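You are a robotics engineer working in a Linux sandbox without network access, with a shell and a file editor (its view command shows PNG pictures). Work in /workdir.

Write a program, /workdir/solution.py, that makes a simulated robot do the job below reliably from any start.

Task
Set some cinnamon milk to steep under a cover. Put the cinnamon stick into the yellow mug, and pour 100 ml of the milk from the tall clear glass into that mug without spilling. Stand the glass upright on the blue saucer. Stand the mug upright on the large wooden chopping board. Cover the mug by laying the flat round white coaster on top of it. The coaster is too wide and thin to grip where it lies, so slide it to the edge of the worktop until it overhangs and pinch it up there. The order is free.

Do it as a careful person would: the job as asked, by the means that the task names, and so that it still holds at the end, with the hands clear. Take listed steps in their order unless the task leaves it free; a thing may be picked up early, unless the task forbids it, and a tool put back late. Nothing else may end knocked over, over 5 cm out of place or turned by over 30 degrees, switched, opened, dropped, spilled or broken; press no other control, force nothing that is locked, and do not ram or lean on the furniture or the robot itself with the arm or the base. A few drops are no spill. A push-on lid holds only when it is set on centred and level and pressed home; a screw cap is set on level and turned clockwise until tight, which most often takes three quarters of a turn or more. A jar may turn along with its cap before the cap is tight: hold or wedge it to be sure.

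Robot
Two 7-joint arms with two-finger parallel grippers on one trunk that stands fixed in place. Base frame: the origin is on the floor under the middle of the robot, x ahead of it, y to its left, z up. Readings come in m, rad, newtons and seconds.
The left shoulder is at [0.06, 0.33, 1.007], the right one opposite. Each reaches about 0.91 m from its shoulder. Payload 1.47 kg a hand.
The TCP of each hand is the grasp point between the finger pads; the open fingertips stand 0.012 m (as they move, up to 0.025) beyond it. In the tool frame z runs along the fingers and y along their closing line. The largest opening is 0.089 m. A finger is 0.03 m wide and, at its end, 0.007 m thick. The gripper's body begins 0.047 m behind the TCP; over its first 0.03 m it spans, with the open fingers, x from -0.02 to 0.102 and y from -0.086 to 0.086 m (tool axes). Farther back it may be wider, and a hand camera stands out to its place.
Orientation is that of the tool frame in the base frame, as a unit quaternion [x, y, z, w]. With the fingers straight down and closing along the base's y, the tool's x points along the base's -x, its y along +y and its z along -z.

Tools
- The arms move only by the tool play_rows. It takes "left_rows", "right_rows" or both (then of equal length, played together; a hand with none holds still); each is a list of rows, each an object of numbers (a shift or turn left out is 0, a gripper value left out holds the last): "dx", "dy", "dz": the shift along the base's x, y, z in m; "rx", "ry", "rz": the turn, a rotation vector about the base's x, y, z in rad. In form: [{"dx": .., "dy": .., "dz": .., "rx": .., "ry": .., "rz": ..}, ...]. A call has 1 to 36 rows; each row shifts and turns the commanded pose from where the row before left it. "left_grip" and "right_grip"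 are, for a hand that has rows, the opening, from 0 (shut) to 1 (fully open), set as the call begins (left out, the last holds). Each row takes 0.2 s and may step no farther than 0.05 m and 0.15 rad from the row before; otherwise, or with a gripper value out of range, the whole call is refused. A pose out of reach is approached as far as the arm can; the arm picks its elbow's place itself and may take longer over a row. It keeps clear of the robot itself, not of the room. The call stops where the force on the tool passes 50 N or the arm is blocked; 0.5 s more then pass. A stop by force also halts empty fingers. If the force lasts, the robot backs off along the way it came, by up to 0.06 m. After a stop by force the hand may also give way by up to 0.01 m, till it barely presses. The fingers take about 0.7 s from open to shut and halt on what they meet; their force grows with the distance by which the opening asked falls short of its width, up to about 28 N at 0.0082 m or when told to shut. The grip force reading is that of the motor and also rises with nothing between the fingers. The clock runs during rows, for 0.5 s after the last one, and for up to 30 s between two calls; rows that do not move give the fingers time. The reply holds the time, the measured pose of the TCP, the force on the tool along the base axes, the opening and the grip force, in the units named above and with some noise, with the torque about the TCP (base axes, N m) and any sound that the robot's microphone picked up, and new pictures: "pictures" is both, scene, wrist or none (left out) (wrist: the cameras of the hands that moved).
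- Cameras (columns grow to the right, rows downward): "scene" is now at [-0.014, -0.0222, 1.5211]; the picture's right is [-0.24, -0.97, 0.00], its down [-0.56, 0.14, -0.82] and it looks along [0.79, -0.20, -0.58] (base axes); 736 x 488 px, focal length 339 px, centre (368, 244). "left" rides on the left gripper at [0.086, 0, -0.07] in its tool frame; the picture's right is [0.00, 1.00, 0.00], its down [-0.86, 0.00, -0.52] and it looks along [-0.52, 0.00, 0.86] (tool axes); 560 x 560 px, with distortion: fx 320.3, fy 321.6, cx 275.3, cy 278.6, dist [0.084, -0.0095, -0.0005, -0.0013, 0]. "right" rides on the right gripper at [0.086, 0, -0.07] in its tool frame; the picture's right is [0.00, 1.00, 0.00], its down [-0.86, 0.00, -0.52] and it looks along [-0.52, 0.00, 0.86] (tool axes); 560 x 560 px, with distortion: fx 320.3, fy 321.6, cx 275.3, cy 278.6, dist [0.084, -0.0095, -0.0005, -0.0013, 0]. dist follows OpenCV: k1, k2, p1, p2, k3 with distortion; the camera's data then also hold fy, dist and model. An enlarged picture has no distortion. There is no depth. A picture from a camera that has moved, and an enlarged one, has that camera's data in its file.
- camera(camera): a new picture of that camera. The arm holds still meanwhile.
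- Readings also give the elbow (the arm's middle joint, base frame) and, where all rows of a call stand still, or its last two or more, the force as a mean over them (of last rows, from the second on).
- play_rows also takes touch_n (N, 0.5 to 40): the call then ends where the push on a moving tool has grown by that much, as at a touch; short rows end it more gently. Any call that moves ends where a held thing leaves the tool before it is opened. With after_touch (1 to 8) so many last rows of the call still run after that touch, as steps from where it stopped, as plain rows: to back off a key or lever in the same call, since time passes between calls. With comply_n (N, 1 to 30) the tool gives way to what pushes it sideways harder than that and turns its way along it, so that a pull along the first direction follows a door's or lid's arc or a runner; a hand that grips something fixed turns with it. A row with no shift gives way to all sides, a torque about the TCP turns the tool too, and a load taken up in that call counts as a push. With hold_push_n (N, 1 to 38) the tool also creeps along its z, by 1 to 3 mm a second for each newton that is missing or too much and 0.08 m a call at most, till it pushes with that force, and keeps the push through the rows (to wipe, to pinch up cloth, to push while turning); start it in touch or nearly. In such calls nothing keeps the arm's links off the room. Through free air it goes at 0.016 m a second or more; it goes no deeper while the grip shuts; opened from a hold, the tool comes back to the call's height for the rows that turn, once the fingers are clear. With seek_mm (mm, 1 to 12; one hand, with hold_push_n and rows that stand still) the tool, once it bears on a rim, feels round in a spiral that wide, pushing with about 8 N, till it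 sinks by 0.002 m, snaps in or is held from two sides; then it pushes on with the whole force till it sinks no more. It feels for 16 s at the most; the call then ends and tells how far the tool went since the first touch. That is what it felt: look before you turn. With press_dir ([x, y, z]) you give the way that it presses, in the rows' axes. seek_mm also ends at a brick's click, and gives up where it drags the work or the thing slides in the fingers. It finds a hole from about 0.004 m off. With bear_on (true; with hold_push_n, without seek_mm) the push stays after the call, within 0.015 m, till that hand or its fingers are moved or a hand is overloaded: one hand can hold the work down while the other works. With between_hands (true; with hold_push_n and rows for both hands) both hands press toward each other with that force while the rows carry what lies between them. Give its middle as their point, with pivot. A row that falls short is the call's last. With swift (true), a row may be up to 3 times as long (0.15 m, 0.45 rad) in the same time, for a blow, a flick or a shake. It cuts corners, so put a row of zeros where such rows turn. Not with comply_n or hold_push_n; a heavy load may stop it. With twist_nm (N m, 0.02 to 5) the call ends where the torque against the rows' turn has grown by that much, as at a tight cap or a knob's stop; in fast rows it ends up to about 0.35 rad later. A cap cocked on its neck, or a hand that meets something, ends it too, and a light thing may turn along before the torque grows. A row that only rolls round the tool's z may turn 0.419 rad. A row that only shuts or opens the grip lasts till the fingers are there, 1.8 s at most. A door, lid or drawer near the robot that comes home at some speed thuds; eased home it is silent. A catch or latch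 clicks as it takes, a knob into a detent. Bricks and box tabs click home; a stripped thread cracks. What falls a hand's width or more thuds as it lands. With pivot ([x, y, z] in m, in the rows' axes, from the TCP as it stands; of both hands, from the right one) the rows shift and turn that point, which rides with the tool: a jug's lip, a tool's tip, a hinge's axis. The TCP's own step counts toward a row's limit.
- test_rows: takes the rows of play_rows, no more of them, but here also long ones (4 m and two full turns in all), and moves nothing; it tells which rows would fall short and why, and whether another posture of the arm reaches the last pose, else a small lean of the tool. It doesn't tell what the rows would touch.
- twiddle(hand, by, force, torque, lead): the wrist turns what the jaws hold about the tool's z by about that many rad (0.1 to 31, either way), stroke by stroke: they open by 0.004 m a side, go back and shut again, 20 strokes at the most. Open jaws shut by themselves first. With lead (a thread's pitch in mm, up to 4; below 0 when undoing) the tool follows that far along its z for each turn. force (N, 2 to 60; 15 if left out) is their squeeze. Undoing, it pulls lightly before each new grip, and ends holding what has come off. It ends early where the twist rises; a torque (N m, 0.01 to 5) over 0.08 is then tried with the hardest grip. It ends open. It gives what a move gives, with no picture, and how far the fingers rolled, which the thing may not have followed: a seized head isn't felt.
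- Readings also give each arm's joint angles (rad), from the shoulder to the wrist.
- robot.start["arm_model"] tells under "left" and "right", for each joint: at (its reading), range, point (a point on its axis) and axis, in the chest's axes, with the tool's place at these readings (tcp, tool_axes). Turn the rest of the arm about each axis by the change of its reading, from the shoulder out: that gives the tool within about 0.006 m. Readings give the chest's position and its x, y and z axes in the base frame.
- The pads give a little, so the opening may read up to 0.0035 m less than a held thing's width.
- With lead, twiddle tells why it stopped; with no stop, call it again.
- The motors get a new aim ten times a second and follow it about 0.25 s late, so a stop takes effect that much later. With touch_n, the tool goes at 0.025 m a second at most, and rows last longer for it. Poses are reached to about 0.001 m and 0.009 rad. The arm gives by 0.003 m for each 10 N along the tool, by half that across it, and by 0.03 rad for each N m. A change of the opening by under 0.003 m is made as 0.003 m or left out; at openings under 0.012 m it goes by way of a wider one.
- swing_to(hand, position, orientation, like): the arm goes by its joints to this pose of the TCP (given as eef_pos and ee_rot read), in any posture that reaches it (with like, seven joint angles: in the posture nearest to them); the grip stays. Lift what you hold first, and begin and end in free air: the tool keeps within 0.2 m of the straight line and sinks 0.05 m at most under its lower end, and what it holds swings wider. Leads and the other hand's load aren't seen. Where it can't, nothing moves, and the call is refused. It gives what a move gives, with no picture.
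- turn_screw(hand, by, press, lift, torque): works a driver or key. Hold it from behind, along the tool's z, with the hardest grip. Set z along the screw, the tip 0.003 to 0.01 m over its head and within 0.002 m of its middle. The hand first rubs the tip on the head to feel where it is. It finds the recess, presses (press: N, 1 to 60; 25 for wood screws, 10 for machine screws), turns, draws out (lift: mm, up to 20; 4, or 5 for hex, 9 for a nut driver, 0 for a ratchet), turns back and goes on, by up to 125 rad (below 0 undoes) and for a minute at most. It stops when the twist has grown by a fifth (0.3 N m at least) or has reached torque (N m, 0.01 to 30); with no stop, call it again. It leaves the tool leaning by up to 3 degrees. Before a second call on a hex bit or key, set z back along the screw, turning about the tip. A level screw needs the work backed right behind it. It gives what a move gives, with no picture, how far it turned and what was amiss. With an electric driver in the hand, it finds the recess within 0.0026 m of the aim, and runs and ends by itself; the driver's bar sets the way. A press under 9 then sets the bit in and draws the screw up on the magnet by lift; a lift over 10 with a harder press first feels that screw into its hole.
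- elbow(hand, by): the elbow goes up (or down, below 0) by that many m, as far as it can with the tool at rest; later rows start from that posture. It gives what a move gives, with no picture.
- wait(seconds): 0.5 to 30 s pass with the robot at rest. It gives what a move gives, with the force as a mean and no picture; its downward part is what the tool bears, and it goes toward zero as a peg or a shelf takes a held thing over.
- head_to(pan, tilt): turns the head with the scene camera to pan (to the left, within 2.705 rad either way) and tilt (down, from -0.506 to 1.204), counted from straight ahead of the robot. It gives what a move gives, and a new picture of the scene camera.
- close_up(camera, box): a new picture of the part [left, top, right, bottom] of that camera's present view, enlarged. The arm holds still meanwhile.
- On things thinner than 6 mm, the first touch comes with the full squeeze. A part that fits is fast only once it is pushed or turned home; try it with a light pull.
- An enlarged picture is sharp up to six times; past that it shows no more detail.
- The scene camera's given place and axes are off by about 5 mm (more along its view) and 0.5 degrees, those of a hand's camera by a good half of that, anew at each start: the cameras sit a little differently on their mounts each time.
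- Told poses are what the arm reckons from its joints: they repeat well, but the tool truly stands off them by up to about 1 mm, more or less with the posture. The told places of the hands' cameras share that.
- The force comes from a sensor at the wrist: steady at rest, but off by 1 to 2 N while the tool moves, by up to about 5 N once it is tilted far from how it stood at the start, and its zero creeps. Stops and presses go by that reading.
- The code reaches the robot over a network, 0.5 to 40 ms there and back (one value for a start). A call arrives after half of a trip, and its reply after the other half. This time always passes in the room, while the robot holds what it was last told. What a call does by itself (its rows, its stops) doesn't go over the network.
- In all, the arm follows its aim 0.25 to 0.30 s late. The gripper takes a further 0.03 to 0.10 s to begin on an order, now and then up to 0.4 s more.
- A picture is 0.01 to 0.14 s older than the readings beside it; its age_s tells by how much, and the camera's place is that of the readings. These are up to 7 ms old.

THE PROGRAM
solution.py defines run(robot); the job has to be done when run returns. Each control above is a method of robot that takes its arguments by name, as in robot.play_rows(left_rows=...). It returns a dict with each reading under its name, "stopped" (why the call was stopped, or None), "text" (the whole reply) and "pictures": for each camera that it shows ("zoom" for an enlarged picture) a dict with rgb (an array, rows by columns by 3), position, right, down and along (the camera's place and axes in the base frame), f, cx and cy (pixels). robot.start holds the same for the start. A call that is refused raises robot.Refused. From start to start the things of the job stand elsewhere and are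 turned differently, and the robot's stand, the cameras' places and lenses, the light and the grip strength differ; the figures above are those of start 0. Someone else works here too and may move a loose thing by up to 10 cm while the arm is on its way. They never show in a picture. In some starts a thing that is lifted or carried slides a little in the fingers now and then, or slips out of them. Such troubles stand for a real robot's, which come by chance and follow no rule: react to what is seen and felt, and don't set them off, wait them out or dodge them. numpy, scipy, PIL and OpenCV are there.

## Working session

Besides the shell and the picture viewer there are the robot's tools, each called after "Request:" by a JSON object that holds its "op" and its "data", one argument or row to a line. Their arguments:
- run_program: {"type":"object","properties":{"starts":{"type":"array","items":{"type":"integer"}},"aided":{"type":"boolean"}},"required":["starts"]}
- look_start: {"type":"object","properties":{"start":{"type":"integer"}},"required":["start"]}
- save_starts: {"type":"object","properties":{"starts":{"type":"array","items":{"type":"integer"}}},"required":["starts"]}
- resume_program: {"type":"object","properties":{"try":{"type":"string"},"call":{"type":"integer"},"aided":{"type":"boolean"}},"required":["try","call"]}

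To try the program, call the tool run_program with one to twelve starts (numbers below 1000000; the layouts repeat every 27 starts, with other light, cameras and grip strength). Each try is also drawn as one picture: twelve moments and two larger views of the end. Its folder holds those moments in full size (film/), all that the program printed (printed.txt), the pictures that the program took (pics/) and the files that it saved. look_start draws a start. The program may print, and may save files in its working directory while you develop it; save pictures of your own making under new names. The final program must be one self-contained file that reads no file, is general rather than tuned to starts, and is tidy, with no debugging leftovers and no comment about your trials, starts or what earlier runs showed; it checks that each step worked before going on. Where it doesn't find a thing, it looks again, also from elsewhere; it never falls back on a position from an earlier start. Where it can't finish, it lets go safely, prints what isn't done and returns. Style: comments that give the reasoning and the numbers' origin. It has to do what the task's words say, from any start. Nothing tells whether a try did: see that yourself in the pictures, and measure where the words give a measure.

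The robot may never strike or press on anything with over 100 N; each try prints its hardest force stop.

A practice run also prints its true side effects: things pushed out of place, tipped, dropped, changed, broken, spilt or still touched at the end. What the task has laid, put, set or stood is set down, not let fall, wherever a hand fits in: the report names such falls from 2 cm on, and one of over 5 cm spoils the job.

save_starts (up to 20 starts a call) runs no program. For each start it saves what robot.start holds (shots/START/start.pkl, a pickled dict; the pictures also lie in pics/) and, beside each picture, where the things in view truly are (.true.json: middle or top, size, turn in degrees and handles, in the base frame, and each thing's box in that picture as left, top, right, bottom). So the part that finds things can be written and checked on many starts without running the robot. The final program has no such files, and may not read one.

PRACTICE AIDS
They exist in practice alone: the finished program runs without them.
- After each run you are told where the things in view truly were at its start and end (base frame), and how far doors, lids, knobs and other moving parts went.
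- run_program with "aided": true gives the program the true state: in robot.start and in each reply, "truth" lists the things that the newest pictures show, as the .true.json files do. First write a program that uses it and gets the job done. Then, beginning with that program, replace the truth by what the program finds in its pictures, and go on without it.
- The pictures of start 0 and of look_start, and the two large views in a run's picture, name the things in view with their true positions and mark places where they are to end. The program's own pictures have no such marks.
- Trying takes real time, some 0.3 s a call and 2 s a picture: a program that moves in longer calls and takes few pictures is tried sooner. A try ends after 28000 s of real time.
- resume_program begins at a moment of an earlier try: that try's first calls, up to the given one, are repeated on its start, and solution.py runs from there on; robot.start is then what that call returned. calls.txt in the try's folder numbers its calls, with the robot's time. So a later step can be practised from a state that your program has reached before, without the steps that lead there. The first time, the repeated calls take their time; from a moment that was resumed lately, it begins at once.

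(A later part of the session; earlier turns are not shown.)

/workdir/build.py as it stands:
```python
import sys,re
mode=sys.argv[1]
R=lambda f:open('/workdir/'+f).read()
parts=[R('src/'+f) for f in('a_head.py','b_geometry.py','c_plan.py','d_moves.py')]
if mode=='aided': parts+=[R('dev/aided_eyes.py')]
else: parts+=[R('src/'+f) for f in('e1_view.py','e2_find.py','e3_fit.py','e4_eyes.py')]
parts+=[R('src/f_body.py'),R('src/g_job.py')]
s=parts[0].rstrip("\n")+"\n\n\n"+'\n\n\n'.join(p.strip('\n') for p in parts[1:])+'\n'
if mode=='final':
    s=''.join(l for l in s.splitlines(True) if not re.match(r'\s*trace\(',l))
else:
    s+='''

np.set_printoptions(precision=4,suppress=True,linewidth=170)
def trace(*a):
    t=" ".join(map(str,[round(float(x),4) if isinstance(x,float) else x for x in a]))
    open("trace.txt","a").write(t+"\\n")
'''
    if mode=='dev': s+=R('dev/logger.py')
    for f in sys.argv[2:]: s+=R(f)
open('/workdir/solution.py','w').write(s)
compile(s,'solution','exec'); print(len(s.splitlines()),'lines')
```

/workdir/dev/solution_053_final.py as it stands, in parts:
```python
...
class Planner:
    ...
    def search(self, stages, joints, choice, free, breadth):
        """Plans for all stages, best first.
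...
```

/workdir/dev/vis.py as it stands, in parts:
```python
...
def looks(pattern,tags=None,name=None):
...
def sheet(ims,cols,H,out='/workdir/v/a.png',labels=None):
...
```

View /workdir/runs/054_start1051/film.png

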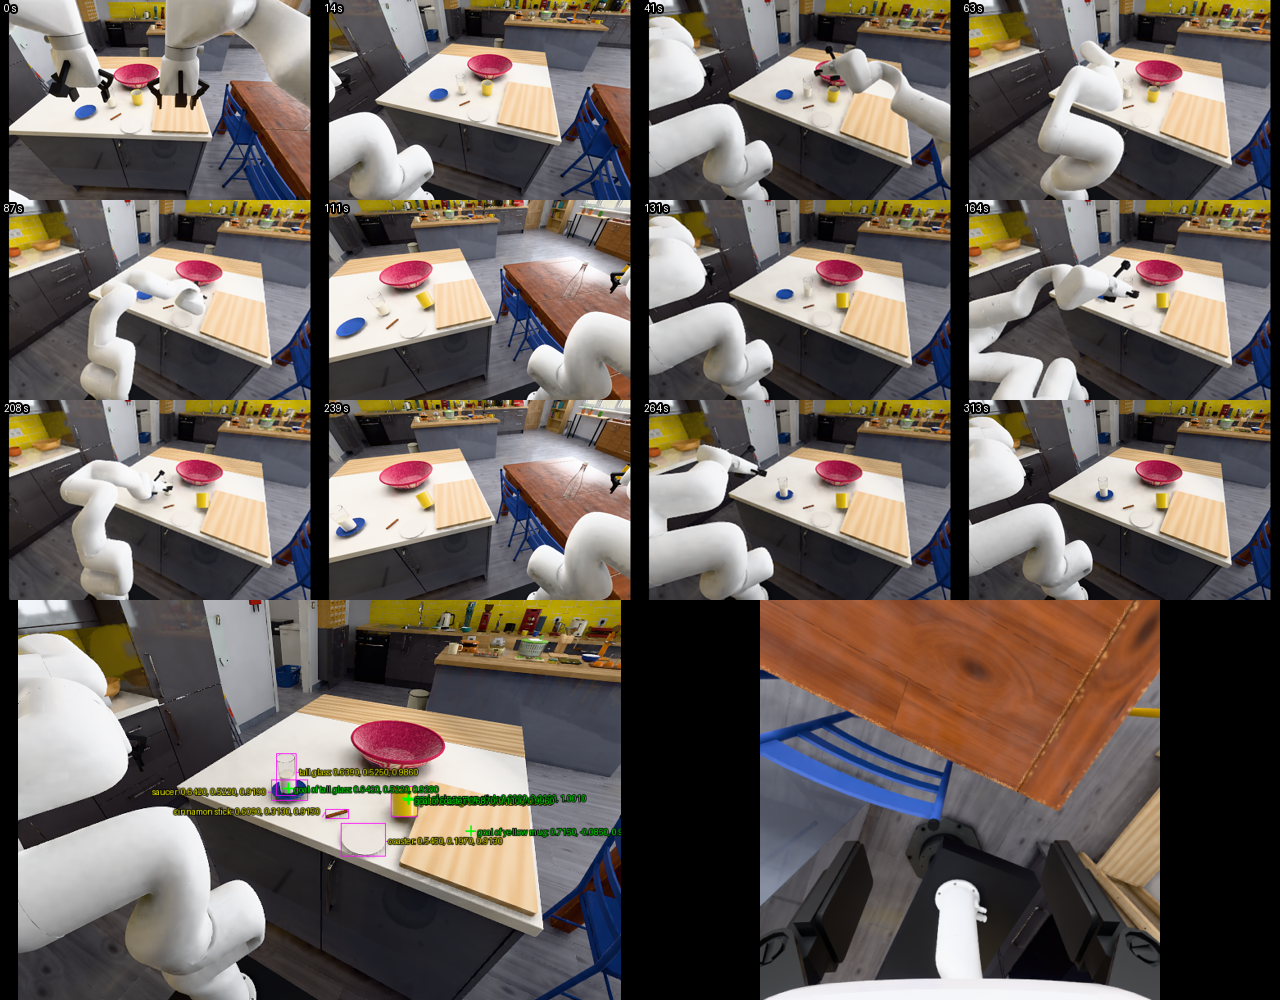

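```bash
cd /workdir/runs/054_start1051; grep "sight mug\|^PIC\|TROUBLE\|seat\|convey" trace.txt | cut -c1-150 | head -90; grep -n "" moves.txt | sed -n 22,36p | cut -c1-260
```

```text
PIC 1 scene survey/survey/head_views t=11.3
PIC 2 zoom survey/survey t=11.3
PIC 3 scene survey/survey/head_views t=12.8
PIC 4 zoom survey/survey t=12.8
PIC 5 scene survey/survey/head_views t=14.3
PIC 6 zoom survey/survey t=14.3
PIC 7 scene survey/survey/head_views t=15.8
PIC 8 zoom survey/survey t=15.8
  sight mug -1.0 0.0344 [ 0.3903 -0.8988  0.    ] 0.91
  sight mug 0.0 0.0192 [ 0.4599 -0.254   0.    ] 0.91
  sight mug 0.9248 0.0286 [0.7596 0.1973 0.    ] 0.91
  sight mug 0.0 0.0197 [0.4599 0.3012 0.    ] 0.91
PIC 9 scene survey/survey t=23.9
PIC 10 left survey/look_out/look_round/hand_views t=27.9
  sight mug 0.8836 0.0035 [0.7595 0.2012 0.    ] 0.91
PIC 11 right survey/look_out/look_round/hand_views t=38.6
  sight mug 0.9063 0.0033 [0.7622 0.1998 0.    ] 0.91
PIC 12 right survey/look_out/look_round/hand_views t=46.2
  sight mug 0.9193 0.007 [0.7613 0.1967 0.    ] 0.91
PIC 13 left survey/look_out/look_round/hand_views t=55.3
PIC 14 left survey/look_out/look_round/hand_views t=60.8
PIC 15 left survey/look_out/look_round/hand_views t=64.8
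  sight mug 0.8806 0.0054 [0.7581 0.1997 0.    ] 0.91
PIC 16 left advance/mug_to_board/pick_vessel/reach/look_round/hand_views t=75.0
  sight mug 0.8622 0.003 [0.7609 0.2004 0.    ] 0.91
PIC 17 left advance/mug_to_board/pick_vessel/reach/find/look_at/hand_views t=79.0
  sight mug 0.8208 0.003 [0.7596 0.1999 0.    ] 0.91
PIC 18 left advance/mug_to_board/pick_vessel/regard/seat/hand_views t=87.4
  seat mug 1.0 [ 0.0021 -0.0002 -0.0018] -0.0642
PIC 19 left advance/mug_to_board/pick_vessel/secure/regard/seat/hand_views t=88.9
  seat mug 1.0 [ 0. -0. -0.] 0.0046
convey mug True 95.0 [-0.6, -1.4, 0.5] 0.1
TROUBLE Trouble('the mug has slipped out of the fingers') 96.6 
PIC 20 scene survey/survey/head_views t=109.5
PIC 21 zoom survey/survey t=109.5
PIC 22 scene survey/survey/head_views t=110.9
PIC 23 zoom survey/survey t=110.9
PIC 24 scene survey/survey/head_views t=112.4
PIC 25 zoom survey/survey t=112.4
PIC 26 scene survey/survey/head_views t=113.9
PIC 27 zoom survey/survey t=113.9
  sight mug -1.08 0.0344 [ 0.3903 -0.8988  0.    ] 0.91
  sight mug -0.08 0.0282 [0.7599 0.0988 0.    ] 0.91
  sight mug 0.1271 0.0261 [0.7118 0.0973 0.    ] 0.91
  sight mug -0.08 0.0197 [0.4599 0.3012 0.    ] 0.91
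PIC 28 scene survey/survey t=122.0
PIC 29 right survey/look_out/look_round/hand_views t=125.7
  sight mug 0.2215 0.0043 [0.696  0.0516 0.    ] 0.928
PIC 30 left survey/look_out/look_round/hand_views t=134.9
  sight mug -0.0002 0.0051 [0.7595 0.1997 0.    ] 0.91
PIC 31 left survey/look_out/look_round/hand_views t=141.1
  sight mug 0.0698 0.0031 [0.695 0.082 0.   ] 0.91
PIC 32 left survey/look_out/look_round/hand_views t=146.4
  sight mug 0.1083 0.0049 [0.7038 0.0834 0.    ] 0.91
PIC 33 left survey/look_out/look_round/hand_views t=151.3
  sight mug -0.0001 0.0071 [0.7595 0.1999 0.    ] 0.91
PIC 34 left survey/look_out/look_round/hand_views t=156.2
  sight mug -0.0004 0.0064 [0.7595 0.1994 0.    ] 0.91
PIC 35 left survey/look_out/look_round/hand_views t=160.7
  sight mug 0.0861 0.0046 [0.6754 0.1728 0.    ] 0.91
PIC 36 left survey/look_out/look_round/hand_views t=165.1
  sight mug 0.1208 0.0034 [0.7416 0.1373 0.    ] 0.91
PIC 37 left survey/look_out/look_round/hand_views t=170.0
  sight mug -0.08 0.0049 [0.4595 0.3706 0.    ] 0.91
PIC 38 left survey/look_out/look_round/hand_views t=174.3
  sight mug -0.08 0.006 [0.4595 0.3709 0.    ] 0.91
PIC 39 right survey/look_out/look_round/hand_views t=180.5
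  sight mug 0.1841 0.0052 [0.6639 0.0547 0.    ] 0.928
PIC 40 right survey/look_out/look_round/hand_views t=186.0
  sight mug 0.1645 0.0049 [0.7219 0.0867 0.    ] 0.91
PIC 41 left advance/glass_to_saucer/pick_vessel/reach/look_round/hand_views t=194.7
  sight mug 0.4313 0.0052 [0.6528 0.1213 0.    ] 0.91
PIC 42 left advance/glass_to_saucer/pick_vessel/reach/find/look_at/hand_views t=197.8
  sight mug 0.2538 0.0055 [0.6888 0.2143 0.    ] 0.91
PIC 43 left advance/glass_to_saucer/pick_vessel/gauge/gauge/hand_views t=197.8
PIC 44 left advance/glass_to_saucer/pick_vessel/regard/seat/hand_views t=206.9
  seat glass 0.6875 [ 0.0033 -0.0004 -0.0006] 0.0
PIC 45 left advance/glass_to_saucer/pick_vessel/secure/regard/seat/hand_views t=208.5
  seat glass 0.71 [-0. -0. -0.] 0.0
convey glass False 212.3 [-0.2, -2.5, -2.8] 20.4
PIC 46 left advance/glass_to_saucer/deliver/convey/secure/regard/seat/hand_views t=213.8
  seat glass 0.7276 [-0. -0. -0.] 0.0
convey glass False 219.7 [-0.1, -2.5, -2.7] 19.5
PIC 47 left advance/glass_to_saucer/deliver/convey/secure/regard/seat/hand_views t=219.7
  seat glass 0.6828 [ 0. -0.  0.] 0.0
PIC 48 left advance/glass_to_saucer/deliver/moved/look_at/hand_views t=219.7
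PIC 49 left advance/glass_to_saucer/deliver/stand/leave/find/look_at/hand_views t=229.3
  sight mug 0.1788 0.0094 [0.6672 0.257  0.    ] 0.91
PIC 50 left advance/glass_to_saucer/deliver/stand/leave/gauge/gauge/hand_views t=229.3
PIC 51 scene survey/survey/head_views t=237.4
22:36 64.8 swing_to left work/survey/look_out/begin [0.4652, 0.3218, 1.1798] [-0.82, -0.675, 0.274, 2.304, 1.134, 1.358, -1.522] [0.0, -1.8, 1.2] 0.0888 0.0 None
23:38 68.7 play_rows left pick_vessel/reach/begin/grip [0.4655, 0.3219, 1.18] [-0.82, -0.672, 0.274, 2.302, 1.133, 1.36, -1.52] [-0.3, -1.8, 1.2] 0.0888 0.0 None
24:39 71.1 swing_to left mug_to_board/pick_vessel/reach/begin [0.4397, 0.4432, 1.1928] [-0.672, -0.524, 0.476, 1.984, -0.264, 1.328, -0.29] [-0.4, 0.0, -0.4] 0.0888 0.0 None
25:40 73.0 swing_to left mug_to_board/pick_vessel/reach/begin [0.5827, 0.3806, 1.1975] [-0.476, -0.239, 0.6, 1.936, -0.867, 1.037, 0.716] [-0.4, -0.6, -0.5] 0.0888 0.1 None
26:41 75.0 swing_to left mug_to_board/pick_vessel/reach/begin [0.6743, 0.1681, 1.1599] [-0.372, 0.044, 0.81, 1.888, -1.459, 0.738, 1.71] [-0.3, -1.7, 0.1] 0.0888 0.0 None
27:43 79.0 play_rows left mug_to_board/pick_vessel/reach/move [0.6734, 0.1697, 1.0049] [-0.215, 0.251, 0.696, 2.053, -1.874, 0.86, 2.157] [-0.3, -1.6, 0.4] 0.0888 0.1 None
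28:45 80.7 play_rows left advance/mug_to_board/pick_vessel/move [0.6721, 0.1696, 0.9651] [-0.182, 0.328, 0.677, 2.075, -1.97, 0.923, 2.253] [-0.3, -1.7, 0.4] 0.0888 0.0 None
29:46 84.6 play_rows left advance/mug_to_board/pick_vessel/feel [0.7519, 0.1971, 0.9649] [-0.185, 0.527, 0.607, 1.815, -2.032, 0.866, 2.143] [-0.2, -1.7, 0.4] 0.0888 0.2 None
30:47 85.6 play_rows left advance/mug_to_board/pick_vessel/move [0.7523, 0.1967, 0.9652] [-0.19, 0.525, 0.609, 1.812, -2.028, 0.848, 2.135] [-0.2, -1.8, -0.1] 0.0888 0.2 None
31:48 87.4 play_rows left mug_to_board/pick_vessel/close_on/grip [0.7524, 0.197, 0.9653] [-0.19, 0.525, 0.609, 1.812, -2.03, 0.848, 2.138] [-0.5, -0.8, 0.6] 0.078 17.4 None
32:50 88.9 play_rows left advance/mug_to_board/pick_vessel/move [0.7519, 0.1965, 0.9853] [-0.201, 0.49, 0.616, 1.806, -1.983, 0.827, 2.091] [-0.1, -2.2, -3.1] 0.078 17.8 None
33:52 95.0 play_rows left mug_to_board/deliver/convey/feel [0.7006, 0.1132, 1.0033] [-0.094, 0.436, 0.717, 1.864, -1.861, 1.009, 2.075] [-0.6, -1.4, 0.5] 0.0792 0.1 stopped in row 26 (left hand): the force on the tool changed by as much as was asked; the comma
34:53 96.6 wait left work/advance/mug_to_board/deliver [0.7005, 0.1136, 1.0035] [-0.093, 0.436, 0.717, 1.866, -1.862, 1.014, 2.075] [-0.8, -1.1, 3.6] 0.0736 19.3 None
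35:54 98.3 play_rows left do/work/clear_hands/grip [0.7003, 0.1133, 1.0017] [-0.091, 0.438, 0.716, 1.868, -1.866, 1.016, 2.08] [-0.2, -1.6, 0.1] 0.0888 0.1 None
36:55 102.5 play_rows left do/work/clear_hands/move [0.6248, 0.0871, 1.1607] [-0.106, 0.04, 0.777, 1.883, -1.412, 0.958, 1.751] [0.0, -1.8, 0.2] 0.0888 0.1 None
```

```bash
cd /workdir; cat src/e1_view.py src/e2_find.py; sed -n 1,70p src/e3_fit.py
```

```text
# ---------------------------------------------------------------------------------------------
# Pictures
# ---------------------------------------------------------------------------------------------

class View:
    """A picture with its camera's place and lens; the shift corrects the place, in camera axes."""

    def __init__(self, picture, shift=(0.0, 0.0, 0.0)):
        self.rgb = picture["rgb"].astype(np.float32)
        self.axes = np.array([picture["right"], picture["down"], picture["along"]], float)
        self.position = np.array(picture["position"], float) + shift @ self.axes
        self.focal = np.array([picture["f"], picture.get("fy", picture["f"])], float)
        self.centre = np.array([picture["cx"], picture["cy"]], float)
        self.distortion = picture.get("dist", (0.0,) * 5)
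        self.clear = np.pad(np.ones(np.subtract(self.rgb.shape[:2], 6), np.float32), 3)
        self.error = 0.006, 0.01        # of the camera's place and axes, as told for the head's

    def balance(self, gains):
        """Take a colour cast out. Glare is white under any cast, so it is left as it is."""
        self.rgb *= gains + (1 - gains) * ramp(self.rgb.min(-1, keepdims=True), 215, 255)

    def project(self, points):
        """Pixel places of points; those beside or behind the camera land outside the picture."""
        local = (points - self.position) @ self.axes.T
        x, y = np.moveaxis(np.clip(local[..., :2] / np.maximum(local[..., 2:], 1e-6), -1.7, 1.7), -1, 0)
        k1, k2, p1, p2, k3 = self.distortion
        r = x * x + y * y
        gain = 1 + r * (k1 + r * (k2 + r * k3))
        return self.centre + self.focal * np.stack([x * gain + 2 * p1 * x * y + p2 * (r + 2 * x * x),
                                                    y * gain + 2 * p2 * x * y + p1 * (r + 2 * y * y)], -1)

    def sample(self, image, pixels):
        """Values of an image at a one- or two-dimensional array of pixel places."""
        # The camera's data count from the picture's corner, OpenCV from the first pixel's middle.
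        places = (pixels - 0.5).astype(np.float32).reshape(-1, pixels.shape[-2], 2)
        values = cv2.remap(image, places, None, cv2.INTER_LINEAR, borderMode=cv2.BORDER_REPLICATE)
        return values.reshape(pixels.shape[:-1] + image.shape[2:])

    def shows(self, pixels):
        return self.sample(self.clear, pixels) > 0.5

    def silhouette(self, points):
        """The pixels that a convex body with these points would cover."""
        hull = cv2.convexHull(np.round(self.project(points)).astype(np.int32))
        return cv2.fillConvexPoly(np.zeros_like(self.clear), hull, 1.0)

    def hide(self, balls):
        """Leave out of account whatever is seen behind these spheres."""
        for ball in balls:
            way = ball[:3] - self.position
            if way @ self.axes[2] > ball[3]:
                across = np.linalg.svd(way[None])[2][[1, 2, 0]]
                self.clear *= 1 - self.silhouette(ball[:3] + circle(ball[3], 0.0, 12) @ across)


class Patch:
    """A level grid of points, onto which pictures are laid as if seen from straight above."""

    def __init__(self, middle, yaw, half_sizes, cell):
        self.middle, self.yaw, self.cell = at_height(middle, 0.0), yaw, cell
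        along, across = (np.arange(-int(half / cell), int(half / cell) + 1) * cell for half in half_sizes)
        self.points = (self.middle + along[:, None, None] * heading(yaw)
                       + across[None, :, None] * heading(yaw + np.pi / 2))

    def seen_in(self, view, z):
        """The picture on this grid at a height, and which cells the picture covers."""
        pixels = view.project(self.points + UP * z)
        # Where a cell spans several pixels, they are averaged first.
        span = self.cell * view.focal[0] / np.linalg.norm(self.middle + UP * z - view.position)
        return view.sample(blurred(view.rgb, max(0.5, 0.4 * span)), pixels), view.shows(pixels)


def blurred(image, sigma):
    return cv2.GaussianBlur(image, (0, 0), sigma)


def ramp(values, low, high):
    return np.clip((values - low) / (high - low), 0, 1)


# Colours are compared as logarithms of ratios, which the light's strength does not change.
# The 12 added to each keeps the grain of dark parts from counting as colour.

def lightness(rgb):
    return np.log(rgb.mean(-1) + 12)


def yellowness(rgb):
    """Up to 0.1 for the worktop, about 0.2 for the board, and 0.3 to 1.5 for the mug."""
    return np.maximum(np.log((np.minimum(rgb[..., 0], rgb[..., 1]) + 12) / (rgb[..., 2] + 12)), 0)


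def redness(rgb):
    """Red over green: within 0.25 of zero for the mug, more for the stick."""
    return np.log((rgb[..., 0] + 12) / (rgb[..., 1] + 12))


def warmth(rgb):
    """Up to 0.18 for the worktop, 0.2 to 0.45 for the board, about 1 for the stick, -1 for the saucer."""
    return np.log((rgb[..., 0] + 12) / (rgb[..., 2] + 12))


def is_light(rgb):
    """Half as bright as the worktop or more; the worktop is the brightest tenth of any picture."""
    grey = rgb.mean(-1)
    return grey > 0.5 * max(np.percentile(grey, 90), 150)


def is_brown(rgb):
    """Red over green over blue, unlike the mug (red equals green) and crimson (blue over green)."""
    return (redness(rgb) > 0.25) & (yellowness(rgb) > 0.2)


def edges(channel, covered, faintest):
    """Slopes down and across an image, scaled so that any edge well above the grain has length one."""
    slopes = np.stack(np.gradient(blurred(channel, 0.8)), -1) * covered[..., None]
    squares = (slopes ** 2).sum(-1)
    grain = max(faintest, 2 * np.sqrt(np.median(squares[covered]))) if covered.any() else faintest
    return (slopes / np.sqrt(squares + grain ** 2)[..., None]).astype(np.float32)


# ---------------------------------------------------------------------------------------------
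# Finding things that stand or lie on the worktop
# ---------------------------------------------------------------------------------------------

def correlate(image, kernel):
    return cv2.filter2D(image.astype(np.float32), -1, kernel.astype(np.float32),
                        borderType=cv2.BORDER_CONSTANT)


def polar_grid(radius, cell):
    steps = np.arange(-int(radius / cell) - 4, int(radius / cell) + 5) * cell
    return np.hypot(steps[:, None], steps), np.arctan2(steps, steps[:, None])


def ring_match(slopes, covered, radius, cell, rising=False, arc=None):
    """For each cell, how well edges run round it at a radius: 1 is perfect, 0 is chance.

    With "rising" the channel has to grow outward there; otherwise any step or line counts.
    "arc" limits the match to the half that faces that direction.
    """
    distance, angle = polar_grid(radius, cell)
    weight = np.exp(-0.5 * ((distance - radius) / max(cell, 0.001)) ** 2)
    if arc is not None:
        weight *= np.cos(angle - arc) > 0
    weight /= weight.sum()
    a, b = slopes[..., 0], slopes[..., 1]
    if not rising:
        a, b, angle = a * a - b * b, 2 * a * b, 2 * angle
    match = correlate(a, weight * np.cos(angle)) + correlate(b, weight * np.sin(angle))
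    # A ring that is partly out of view is judged by the rest, if that is most of it.
    return match / np.maximum(correlate(covered, weight), 0.6)


def band_mean(image, covered, inner, outer, cell):
    """For each cell, the image's mean between two radii round it."""
    distance, _ = polar_grid(outer, cell)
    band = (distance >= inner) & (distance <= outer)
    band = band / band.sum()
    return correlate(image * covered, band) / np.maximum(correlate(covered, band), 0.4)


def saucer_match(view, patch, z):
    rgb, covered = patch.seen_in(view, z + SAUCER_HEIGHT - 0.001)
    rim = ring_match(edges(warmth(rgb), covered, 0.06), covered, SAUCER_RADIUS, patch.cell, rising=True)
    return rim * ramp(band_mean(warmth(rgb) < -0.35, covered, 0.04, 0.06, patch.cell), 0.15, 0.4)


def saucer_glimpse(view, patch, z):
    """For when the hand hides its rim: the disc that takes in all that is blue and nothing white."""
    rgb, covered = patch.seen_in(view, z + SAUCER_HEIGHT - 0.004)
    blue = covered & (warmth(rgb) < -0.3)
    # White that is seen through the glass may be the milk's gleam on its wall.
    plain = view.sample(view.clear, view.project(patch.points + UP * (z + SAUCER_HEIGHT - 0.004))) > 0.9
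    white = plain & is_light(rgb) & (warmth(rgb) > -0.1)
    disc = polar_grid(SAUCER_RADIUS, patch.cell)[0] < SAUCER_RADIUS
    return correlate(1.0 * blue - white, disc) / max(blue.sum(), 0.1 * disc.sum())


def yellow_ring(rgb, covered, radius, cell):
    """For each cell, how much more yellow it is just outside a radius than within."""
    return (band_mean(yellowness(rgb), covered, radius, radius + 0.004, cell)
            - band_mean(yellowness(rgb), covered, 0, radius - 0.005, cell))


def mug_match(view, patch, z):
    """The mug is white inside, so its rim is a yellow ring whichever way one looks at it."""
    rgb, covered = patch.seen_in(view, z + MUG_HEIGHT)
    inner = ring_match(edges(yellowness(rgb), covered, 0.03), covered, MUG_INNER, patch.cell, rising=True)
    # Any edge of the board is half such a ring, but wood is paler and redder than the rim all round.
    yellow = (yellowness(rgb) > 0.3) & (np.abs(redness(rgb)) < 0.25)
    return (inner * ramp(yellow_ring(rgb, covered, MUG_INNER, patch.cell), 0.04, 0.16)
            * ramp(band_mean(yellow, covered, MUG_INNER, MUG_INNER + 0.004, patch.cell), 0.3, 0.6))


def coaster_match(view, patch, z):
    """White on white, the coaster shows only by the thin shade beyond the edge of its top."""
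    rgb, covered = patch.seen_in(view, z + COASTER_HEIGHT)
    slopes = edges(-lightness(rgb), covered, 0.003)
    edge, within = (0.7 * ring_match(slopes, covered, radius, patch.cell)
                    + 0.3 * ring_match(slopes, covered, radius, patch.cell, rising=True)
                    for radius in (COASTER_RADIUS, COASTER_RADIUS - 0.008))
    pale = (np.abs(warmth(rgb)) < 0.3) & is_light(rgb)
    return (edge - np.maximum(within, 0)) * ramp(band_mean(pale, covered, 0, 0.06, patch.cell), 0.45, 0.7)


def glass_match(view, patch, z):
    """The clear glass shows by the colourless ring of its rim and by the near half of its foot."""
    rgb, covered = patch.seen_in(view, z + GLASS_HEIGHT)
    rim = ring_match(edges(lightness(rgb), covered, 0.004), covered, GLASS_BORE[1], patch.cell)
    rim *= ramp(yellow_ring(rgb, covered, GLASS_BORE[1], patch.cell), 0.35, 0.15)
    rgb, covered = patch.seen_in(view, z + 0.001)
    foot = ring_match(edges(lightness(rgb), covered, 0.004), covered, GLASS_BORE[0], patch.cell,
                      arc=bearing(view.position - patch.middle) - patch.yaw)
    return 0.7 * rim + 0.3 * foot


def peak(match, patch):
    """The place and value of a map's highest point, between the cells."""
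    row, column = np.unravel_index(np.argmax(match), match.shape)
    around = np.s_[max(row - 2, 0):row + 3, max(column - 2, 0):column + 3]
    weight = np.maximum(match[around] - 0.8 * match[row, column], 0) + 1e-9
    return np.average(patch.points[around], axis=(0, 1), weights=weight), float(match[row, column])


# Each finder returns the best candidate as (place, yaw, score). "handicap" is taken off the score
# in each cell: much where the thing cannot be, a little away from where it was last seen.

def find_round(match, view, patch, z, handicap, _):
    place, score = peak(match(view, patch, z) - handicap, patch)
    return place, 0.0, score


def find_mug(view, patch, z, handicap, known_yaw):
    """The handle is where its line shows yellow outside the body, or else hidden by the body."""
    place, score = peak(mug_match(view, patch, z) - handicap, patch)
    foot, yaws = at_height(place, z), np.arange(-180, 180, 2) * DEG
    yellow = blurred(np.minimum(view.rgb[..., 0], view.rgb[..., 1]) - view.rgb[..., 2], 0.7)
    full = np.median(view.sample(yellow, view.project(foot + circle(MUG_INNER + 0.002, MUG_HEIGHT, 40))))
    body = view.silhouette(foot + np.vstack([circle(MUG_RADIUS + 0.002, MUG_HEIGHT, 20),
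                                             circle(MUG_RADIUS - 0.002, 0.0, 20)]))
    pixels = view.project(foot + np.array([[heading(yaw) * reach + UP * height
                                            for reach, height in HANDLE_LINE] for yaw in yaws]))
    votes = (ramp(view.sample(yellow, pixels), 0.55 * full, 0.95 * full + 1) - 0.4) * view.shows(pixels)
    votes = (votes * (1 - view.sample(body, pixels))).sum(1)
    if known_yaw is not None:
        votes += 0.3 * np.exp(5 * (np.cos(yaws - known_yaw) - 1))
    votes = sum(np.roll(votes, step) for step in range(-3, 4))
    return place, float(yaws[np.argmax(votes)]), score


def find_stick(view, patch, z, handicap, _):
    """A brown streak of the right size on light ground, darker than the board's grain."""
    rgb, covered = patch.seen_in(view, z + STICK_HEIGHT * 0.6)
    count, labels, boxes, _ = cv2.connectedComponentsWithStats((is_brown(rgb) & covered).astype(np.uint8))
    light, level, best = is_light(rgb), lightness(rgb), (patch.middle, 0.0, 0.0)
    for label in range(1, count):
        if 0.4 < boxes[label, cv2.CC_STAT_AREA] * patch.cell ** 2 / (STICK_LENGTH * STICK_WIDTH) < 2.2:
            blob = labels == label
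            points = patch.points[blob]
            axes = np.linalg.svd(points - points.mean(0), full_matrices=False)[2]
            low, high = (points @ axes.T).min(0), (points @ axes.T).max(0)
            fringe = (cv2.dilate(blob.astype(np.uint8), np.ones((13, 13))) > 0) & ~blob
            length, width, _ = high - low
            score = (ramp(abs(length - STICK_LENGTH), 0.018, 0.006) * ramp(width, 0.03, 0.02)
                     * ramp(level[fringe].mean() - level[blob].mean(), 0.2, 0.4)
                     * light[fringe].mean() - handicap[blob].mean())
            if score > best[2]:
                best = (low + high) / 2 @ axes, bearing(axes[0]), float(score)
    return best


def find_board(view, patch, z, handicap, known_yaw):
    """The rectangle that takes in all the light wood and none of the white top, even if part is hidden."""
    rgb, covered = patch.seen_in(view, z + BOARD_HEIGHT * 0.7)
    light = covered & is_light(rgb) & (warmth(rgb) > -0.15) & (warmth(rgb) < 0.56)
    if light.sum() < 50:
        return patch.middle, 0.0, 0.0
    # The least yellow of the light cells tell the worktop's tint. Warmth would not do here, since
    # the top is as warm as wood where something red shines on it.
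    excess = yellowness(rgb) - min(np.percentile(yellowness(rgb)[light], 20), 0.08)
    kinds = (2 * ramp(excess, 0.04, 0.09) - 1) * light
    distance, angle = polar_grid(np.hypot(*BOARD_SIZE) / 2, patch.cell)
    # Three tenths of the board have to be in view for a full score.
    enough = max(np.maximum(kinds, 0).sum(), 0.3 * np.prod(BOARD_SIZE) / patch.cell ** 2)

    def best_at(yaw):
        spans = distance * np.abs([np.cos(angle + patch.yaw - yaw), np.sin(angle + patch.yaw - yaw)])
        inside = np.prod([ramp(size / 2 - span, -patch.cell / 2, patch.cell / 2)
                          for size, span in zip(BOARD_SIZE, spans)], axis=0)
        place, score = peak(correlate(kinds, inside) / enough - handicap, patch)
        turned = 0.0 if known_yaw is None else abs(np.sin(yaw - known_yaw))
        return place, yaw, score - 0.3 * turned

    best = max(map(best_at, (known_yaw or 0.0) + np.arange(-90, 90, 10) * DEG), key=lambda found: found[2])
    return max(map(best_at, best[1] + np.arange(-6, 7) * DEG), key=lambda found: found[2])


# For each thing: its finder, the cell to work in, its height, and the least score that is believed,
# halfway between its own and that of other things. A change of less than "slack" is not believed.
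Finder = namedtuple("Finder", "find cell height least slack", defaults=(0.0,))
FINDERS = {"board": Finder(find_board, 0.005, BOARD_HEIGHT, 0.5),
           "saucer": Finder(partial(find_round, saucer_match), 0.0015, SAUCER_HEIGHT, 0.35),
           "mug": Finder(find_mug, 0.0012, MUG_HEIGHT, 0.4),
           "glass": Finder(partial(find_round, glass_match), 0.0012, GLASS_HEIGHT, 0.5),
           "coaster": Finder(partial(find_round, coaster_match), 0.0012, COASTER_HEIGHT, 0.33),
           "stick": Finder(find_stick, 0.0012, STICK_HEIGHT, 0.5)}

# Finders for looking past a held thing. The mug hides the board's corners; the glass bends the
# mug's outline by up to 0.013, and hides all but a sliver of the saucer.
PAST_HELD = {("mug", "board"): FINDERS["board"]._replace(slack=0.04),
             ("glass", "mug"): FINDERS["mug"]._replace(slack=0.016),
             ("glass", "saucer"): Finder(partial(find_round, saucer_glimpse), 0.002, SAUCER_HEIGHT,
                                         least=0.5, slack=0.02)}

# To a level camera little but the coaster's overhang shows; that scores 0.3 or more, all else 0.2.
GRAZED_COASTER = FINDERS["coaster"]._replace(least=0.25)


def corners_in(view, board):
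    """How many of the board's corners are in view; it takes three to place it."""
    corners = np.array([(x, y, 0) for x in (-0.5, 0.5) for y in (-0.5, 0.5)]) * (*BOARD_SIZE, 0)
    return view.shows(view.project(board.foot + corners @ turn(UP * board.yaw).T)).sum()


def stick_shows_in(view, mug):
    """Whether a square centimetre of brown is seen through the mug's mouth."""
    patch = Patch(mug, 0.0, (MUG_INNER, MUG_INNER), 0.001)
    rgb, covered = patch.seen_in(view, mug[2] + MUG_HEIGHT)
    within = flat(patch.points - mug) < MUG_INNER - 0.003
    return (is_brown(rgb) & covered & within).sum() * patch.cell ** 2 > 0.0001


def colour_gains(view, patch, bare):
    """How much bare worktop shows, and the gains for red, green and blue that give it its usual tint."""
    rgb, covered = patch.seen_in(view, TOP)
    light = rgb[bare & covered & is_light(rgb) & (rgb.max(-1) < 250)]
    if len(light) * patch.cell ** 2 < 0.1:
        return 0, np.ones(3)
    # What else is light on it is warmer, so the less warm cells are its own.
    low, high = np.percentile(warmth(light), (20, 50))
    gains = TOP_TINT / light[(warmth(light) >= low) & (warmth(light) <= high)].mean(0)
    return len(light), gains / gains.max()


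def worktop_middle(views, patch):
    """The place along the edge round which the most of the white top shows over the dark cupboards."""
    votes = 0
    for view in views:
        rgb, covered = patch.seen_in(view, TOP - TOP_THICKNESS)
        before, _, behind = (part.mean(0) for part in np.array_split(lightness(rgb), 3))
        votes += np.where(behind - before > 0.6, 1, -1) * covered.all(0)
    sums = np.convolve(votes, np.ones(int(TOP_WIDTH / patch.cell)), "same")
    return float(patch.points[0, sums == sums.max()].mean(0) @ heading(patch.yaw + np.pi / 2))


def front_edge(view, z, patch, facings):
    """The longest straight line with light behind it and dark before it: (facing, distance, length)."""
    rgb, covered = patch.seen_in(view, z)
    slopes = edges(lightness(rgb), covered, 0.15)
    strong = (slopes ** 2).sum(-1) > 0.1
    slopes, points = slopes[strong] @ turn(UP * patch.yaw)[:2, :2].T, patch.points[strong]
    best = (0.0, 0.0, 0.0)
    for facing in facings:
        votes = np.maximum(slopes @ heading(facing)[:2], 0) ** 6
        distances = points @ heading(facing)
        sums, bins = np.histogram(distances, np.arange(0.2, 0.9, patch.cell), weights=votes)
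        sums = np.convolve(sums, (0.25, 0.5, 0.25), "same")
        near = np.abs(distances - bins[np.argmax(sums)] - patch.cell / 2) < 2.5 * patch.cell
        if sums.max() * patch.cell > best[2]:
            best = facing, float(np.average(distances[near], weights=votes[near])), sums.max() * patch.cell
    return best


# ---------------------------------------------------------------------------------------------
# Fitting outlines to the fingers and to what they hold; these views are in the tool's frame
# ---------------------------------------------------------------------------------------------

def search_grid(score, start, reaches, rounds, count=7):
    """The parameters that score highest, by ever finer grids; score also gets the grid's pitch."""
    best, reaches = np.array(start, float), np.array(reaches, float)
    unit = np.stack(np.meshgrid(*[np.linspace(-1, 1, count if reach else 1) for reach in reaches]), -1)
    for _ in range(rounds):
        trials = best + unit.reshape(-1, len(best)) * reaches
        values = score(trials, 2 * reaches[0] / (count - 1))
        best, reaches = trials[np.argmax(values)], reaches * 3 / (count - 1)
    return best, float(values.max())


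def rightward(pixels):
    """Unit vectors to the right of lines in a picture; zero where a line has shrunk to a point."""
    way = np.gradient(pixels, axis=-2)
    return way[..., ::-1] * (-1, 1) / (np.linalg.norm(way, axis=-1, keepdims=True) + 1e-9)


def rise_across(view, image, pixels, offsets):
    return view.sample(image, pixels + offsets) - view.sample(image, pixels - offsets)


def camera_shift(view):
    """How far a hand's camera is off its told place, from the outline of its open fingers.

    The view is in the tool's frame. Returns the shift and how well the outline fits, up to 1.
    """
    # The corners of one finger as the camera sees them: along its back, over the tip, down the pad.
    corners = np.array([(0.015, 0.0062, -0.002), (0.015, 0.0062, 0.012), (0.015, 0.0010, 0.012),
                        (0.012, 0.0, 0.012), (-0.013, 0.0, 0.012), (-0.015, 0.0, 0.010),
                        (-0.015, 0.0, -0.020)]) + (0, OPEN / 2, 0)
    shares = np.linspace(0.15, 0.85, 8)[:, None]
    lines = np.array([corners[i] + shares * (corners[i + 1] - corners[i]) for i in (0, 1, 3, 5)])
    lines = np.concatenate([lines, lines[:, ::-1] * (1, -1, 1)])
    outward = rightward(view.project(lines)).reshape(-1, 2)
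    grey = view.rgb.mean(-1)
    # Anything well lighter than the black fingers counts alike as background.
    light = ramp(grey, *(np.percentile(grey, 90) * np.array([0.2, 0.5])))

    def score(shifts, pitch):
        pixels = view.project(lines.reshape(-1, 3) - (shifts @ view.axes)[:, None])
        blur = max(1.0, 0.5 * pitch * view.focal[0] / 0.11)
        return rise_across(view, blurred(light, blur), pixels, blur * outward).mean(1)

    shift, value = search_grid(score, np.zeros(3), np.full(3, 0.012), 8)
    return shift, value / 0.6


def snap(view, channel, outline, start, step):
    """The parameters that lay an outline on the nearest steps of a channel, and the share that fits.

    The channel rises by "step" or more toward the outline's right, as one walks along it.
    """
    channel, best = blurred(channel, 1.0), np.array(start, float)
    for reach in (12, 6, 3):
        pixels = view.project(outline(best))
        pixels, across = pixels.reshape(-1, 2), rightward(pixels).reshape(-1, 2)
        offsets = np.linspace(-reach, reach, 8 * reach + 1)
        probes = pixels[:, None] + offsets[:, None] * across[:, None]
        rises = rise_across(view, channel, probes, 1.5 * across[:, None])
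        targets = probes[np.arange(len(probes)), rises.argmax(1)]
        weights = ramp(rises.max(1), 0.3 * step, step) * view.shows(targets)

        def misses(trial):
            return ((view.project(outline(trial)).reshape(-1, 2) - targets) * across).sum(1)

        best = least_squares(lambda trial: weights * misses(trial), best,
```

```bash
cd /workdir/dev; cat > t120.py <<'E'
exec(open('vis.py').read())
ims=[];labs=[]
for r in looks('054_start1051'):
    i=int(r['id'].split(':')[1])
    if i in (19,25,29,31,32,36,39,41):
        ims.append(r['pic']['rgb']); labs.append(r['id']); print(i,[t for t in (r['truth'] or []) if 'mug' in t['name']])
sheet(ims,4,380,labels=labs)
E
OMP_NUM_THREADS=1 python t120.py
```

```text
19 [{'name': 'yellow mug', 'centre': [0.779, 0.199, 0.976], 'size': [0.117, 0.078, 0.092], 'yaw': 0.0, 'tilt': 0, 'foot_top_z': [0.93, 1.022], 'handles': [[0.83, 0.199, 0.982]]}]
25 [{'name': 'yellow mug', 'centre': [0.726, 0.126, 0.956], 'size': [0.117, 0.078, 0.092], 'yaw': 8.0, 'tilt': 36, 'foot_top_z': [0.878, 1.033], 'handles': [[0.771, 0.134, 0.932]]}]
29 [{'name': 'yellow mug', 'centre': [0.726, 0.126, 0.956], 'size': [0.117, 0.078, 0.092], 'yaw': 8.0, 'tilt': 36, 'foot_top_z': [0.878, 1.033], 'handles': [[0.771, 0.134, 0.932]]}]
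31 [{'name': 'yellow mug', 'centre': [0.726, 0.126, 0.956], 'size': [0.117, 0.078, 0.092], 'yaw': 8.0, 'tilt': 36, 'foot_top_z': [0.878, 1.033], 'handles': [[0.771, 0.134, 0.932]]}]
32 [{'name': 'yellow mug', 'centre': [0.726, 0.126, 0.956], 'size': [0.117, 0.078, 0.092], 'yaw': 8.0, 'tilt': 36, 'foot_top_z': [0.878, 1.033], 'handles': [[0.771, 0.134, 0.932]]}]
36 [{'name': 'yellow mug', 'centre': [0.726, 0.126, 0.956], 'size': [0.117, 0.078, 0.092], 'yaw': 8.0, 'tilt': 36, 'foot_top_z': [0.878, 1.033], 'handles': [[0.771, 0.134, 0.932]]}]
39 [{'name': 'yellow mug', 'centre': [0.726, 0.126, 0.956], 'size': [0.117, 0.078, 0.092], 'yaw': 8.0, 'tilt': 36, 'foot_top_z': [0.878, 1.033], 'handles': [[0.771, 0.134, 0.932]]}]
41 [{'name': 'yellow mug', 'centre': [0.726, 0.126, 0.956], 'size': [0.117, 0.078, 0.092], 'yaw': 8.0, 'tilt': 36, 'foot_top_z': [0.878, 1.033], 'handles': [[0.771, 0.134, 0.932]]}]
```

View /workdir/v/a.png

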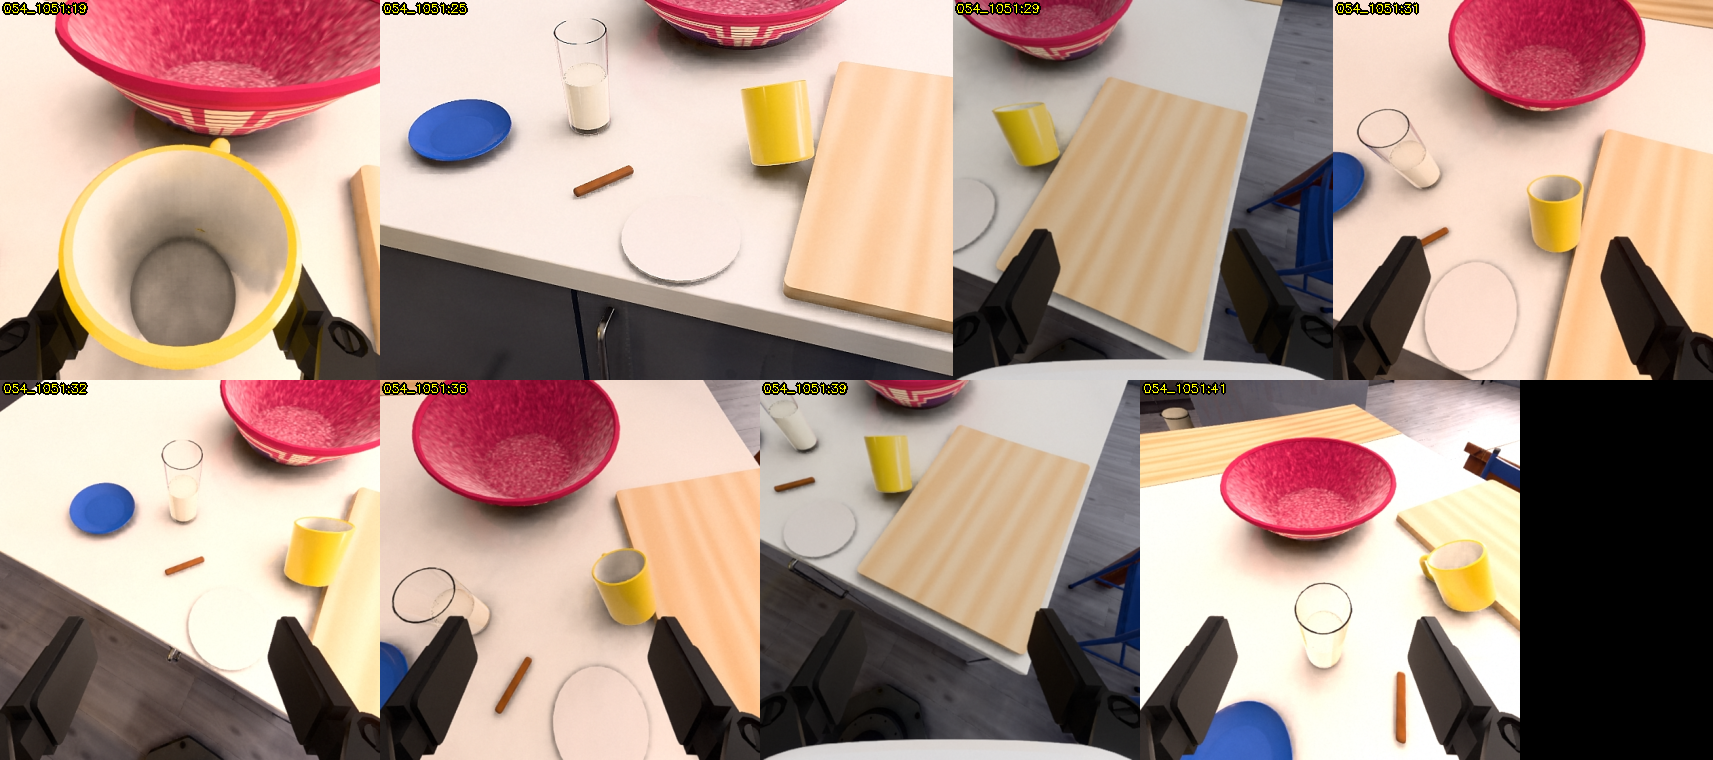

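```bash
cd /workdir; sed -n 48,56p runs/054_start1051/calls.txt; cat > dev/exp_look.py <<'E'

def run(robot):
    print({k:v for k,v in robot.start.items() if k.startswith('left')})
    r=robot.camera(camera='left'); print(r.get('truth'))
    r=robot.close_up(camera='scene',box=[330,150,520,280])
E
python build.py dev dev/exp_look.py; cd dev; cat > t121.py <<'E'
import re,glob,numpy as np
np.set_printoptions(precision=1,suppress=True,linewidth=170)
R=[]
for d in sorted(glob.glob('/workdir/runs/03[0-9]_start*')+glob.glob('/workdir/runs/0[4-9]*_start*')):
    try: t=open(d+'/trace.txt').read()
    except: continue
    ms=list(re.finditer(r'^tilt (\S+) (\S+) keep (\S+) slant (\S+)',t,re.M))
    for i,m in enumerate(ms):
        end,act,keep,slant=map(float,m.groups()); after=t[m.end():ms[i+1].start() if i+1<len(ms) else None]
        s=re.search(r'seat glass \S+ \[(.*?)\] (\S+)',after)
        if not s: continue
        slid=np.linalg.norm(list(map(float,s.group(1).split())))
        g=[float(a) for a,b in re.findall(r'^gauge (\S+) (\S+)',after,re.M) if float(b)>.48]
        R.append((abs(slant),slid*1000,end,keep-g[0] if g else np.nan))
R=np.array(R)
for s in np.unique(R[:,0].round()):
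    k=R[:,0].round()==s; print(s,k.sum(),np.sort(R[k,1])[::-1][:25], np.nanmean(R[k,3]).round(1), np.nanstd(R[k,3]).round(1))
E
python t121.py
```

```text
48 87.4 s play_rows
49 87.4 s camera
50 88.9 s play_rows
51 88.9 s camera
52 95.0 s play_rows
53 96.6 s wait
54 98.3 s play_rows
55 102.5 s play_rows
56 105.1 s swing_to
2494 lines
28.0 171 [16.  15.2 13.3 12.6 12.4  9.8  9.1  8.7  7.5  7.5  4.8  4.7  4.1  4.   3.2  2.4  1.7  1.5  1.4  1.2  1.2  1.1  1.1  1.1  1. ] -0.7 7.2
45.0 53 [7.9 6.4 6.4 5.3 5.  4.6 2.4 2.  1.8 1.4 1.  0.9 0.6 0.6 0.6 0.6 0.6 0.6 0.5 0.5 0.5 0.5 0.5 0.4 0.4] 0.9 7.4
58.0 4 [0.4 0.2 0.2 0.1] -1.5 5.7
```

Request:
{"op": "resume_program", "data": {
  "try": "054_start1051",
  "call": 53,
  "aided": true
}}

```text
start 1051: the program ran to its end; ended at 96 s after 2 calls; force stops 0; side effects: yellow mug is still touched; picture: runs/055_start1051/film.png
truly, at the start (base frame, m): cinnamon stick middle [0.609, 0.313, 0.915], turned 140.0 degrees; yellow mug middle [0.779, 0.2, 0.956], turned 0.0 degrees; tall glass middle [0.718, 0.375, 0.98], turned -118.0 degrees; saucer middle [0.642, 0.522, 0.919], turned 117.0 degrees; large chopping board top [0.715, -0.085, 0.928], turned 0.0 degrees; coaster middle [0.545, 0.197, 0.913], turned 90.0 degrees
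truly, at the end (base frame, m): cinnamon stick middle [0.609, 0.313, 0.915], turned 140.0 degrees; yellow mug middle [0.718, 0.112, 0.956], turned -9.0 degrees; tall glass middle [0.718, 0.375, 0.98], turned -118.0 degrees; saucer middle [0.642, 0.522, 0.919], turned 117.0 degrees; large chopping board top [0.715, -0.085, 0.928], turned 0.0 degrees; coaster middle [0.545, 0.197, 0.913], turned 90.0 degrees; large chopping board middle [0.715, -0.085, 0.919], turned 0.0 degrees; woven basket middle [1.05, 0.25, 0.962], turned 33.0 degrees
{'left_eef_pos': [0.7001, 0.1144, 1.003], 'left_ee_rot': [0.807, 0.137, 0.566, -0.099], 'left_force': [-0.9, -0.1, 2.7], 'left_mean force': [-0.94, -0.17, 2.13], 'left_ft_torque': [0.16, -0.02, 0.25], 'left_gripper_width': 0.0784, 'left_finger_force': 18.5, 'left_joint angles': [-0.07, 0.426, 0.684, 1.868, -1.854, 0.995, 2.079], 'left_elbow': [0.2199, 0.308, 1.257]}
[{'name': 'cinnamon stick', 'centre': [0.609, 0.313, 0.915], 'size': [0.08, 0.012, 0.01], 'yaw': 140.0, 'tilt': 0, 'foot_top_z': [0.91, 0.92]}, {'name': 'yellow mug', 'centre': [0.718, 0.112, 0.956], 'size': [0.117, 0.078, 0.092], 'yaw': -9.0, 'tilt': 0, 'foot_top_z': [0.91, 1.003], 'handles': [[0.769, 0.103, 0.962]]}, {'name': 'tall glass', 'centre': [0.718, 0.375, 0.98], 'size': [0.064, 0.061, 0.14], 'yaw': -118.0, 'tilt': 0, 'foot_top_z': [0.91, 1.05]}, {'name': 'saucer', 'centre': [0.642, 0.522, 0.919], 'size': [0.13, 0.124, 0.018], 'yaw': 117.0, 'tilt': 0, 'foot_top_z': [0.91, 0.928]}, {'name': 'large chopping board', 'top': [0.715, -0.085, 0.928], 'size': [0.4, 0.28], 'yaw': 0.0}, {'name': 'coaster', 'centre': [0.545, 0.197, 0.913], 'size': [0.132, 0.132, 0.007], 'yaw': 90.0, 'tilt': 0, 'foot_top_z': [0.91, 0.917]}, {'name': 'large chopping board', 'centre': [0.715,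 -0.085, 0.919], 'size': [0.44, 0.32, 0.018], 'yaw': 0.0, 'tilt': 0, 'foot_top_z': [0.91, 0.928]}, {'name': 'woven basket', 'centre': [1.05, 0.25, 0.962], 'size': [0.375, 0.375, 0.105], 'yaw': 33.0, 'tilt': 0, 'foot_top_z': [0.91, 1.015]}]
```

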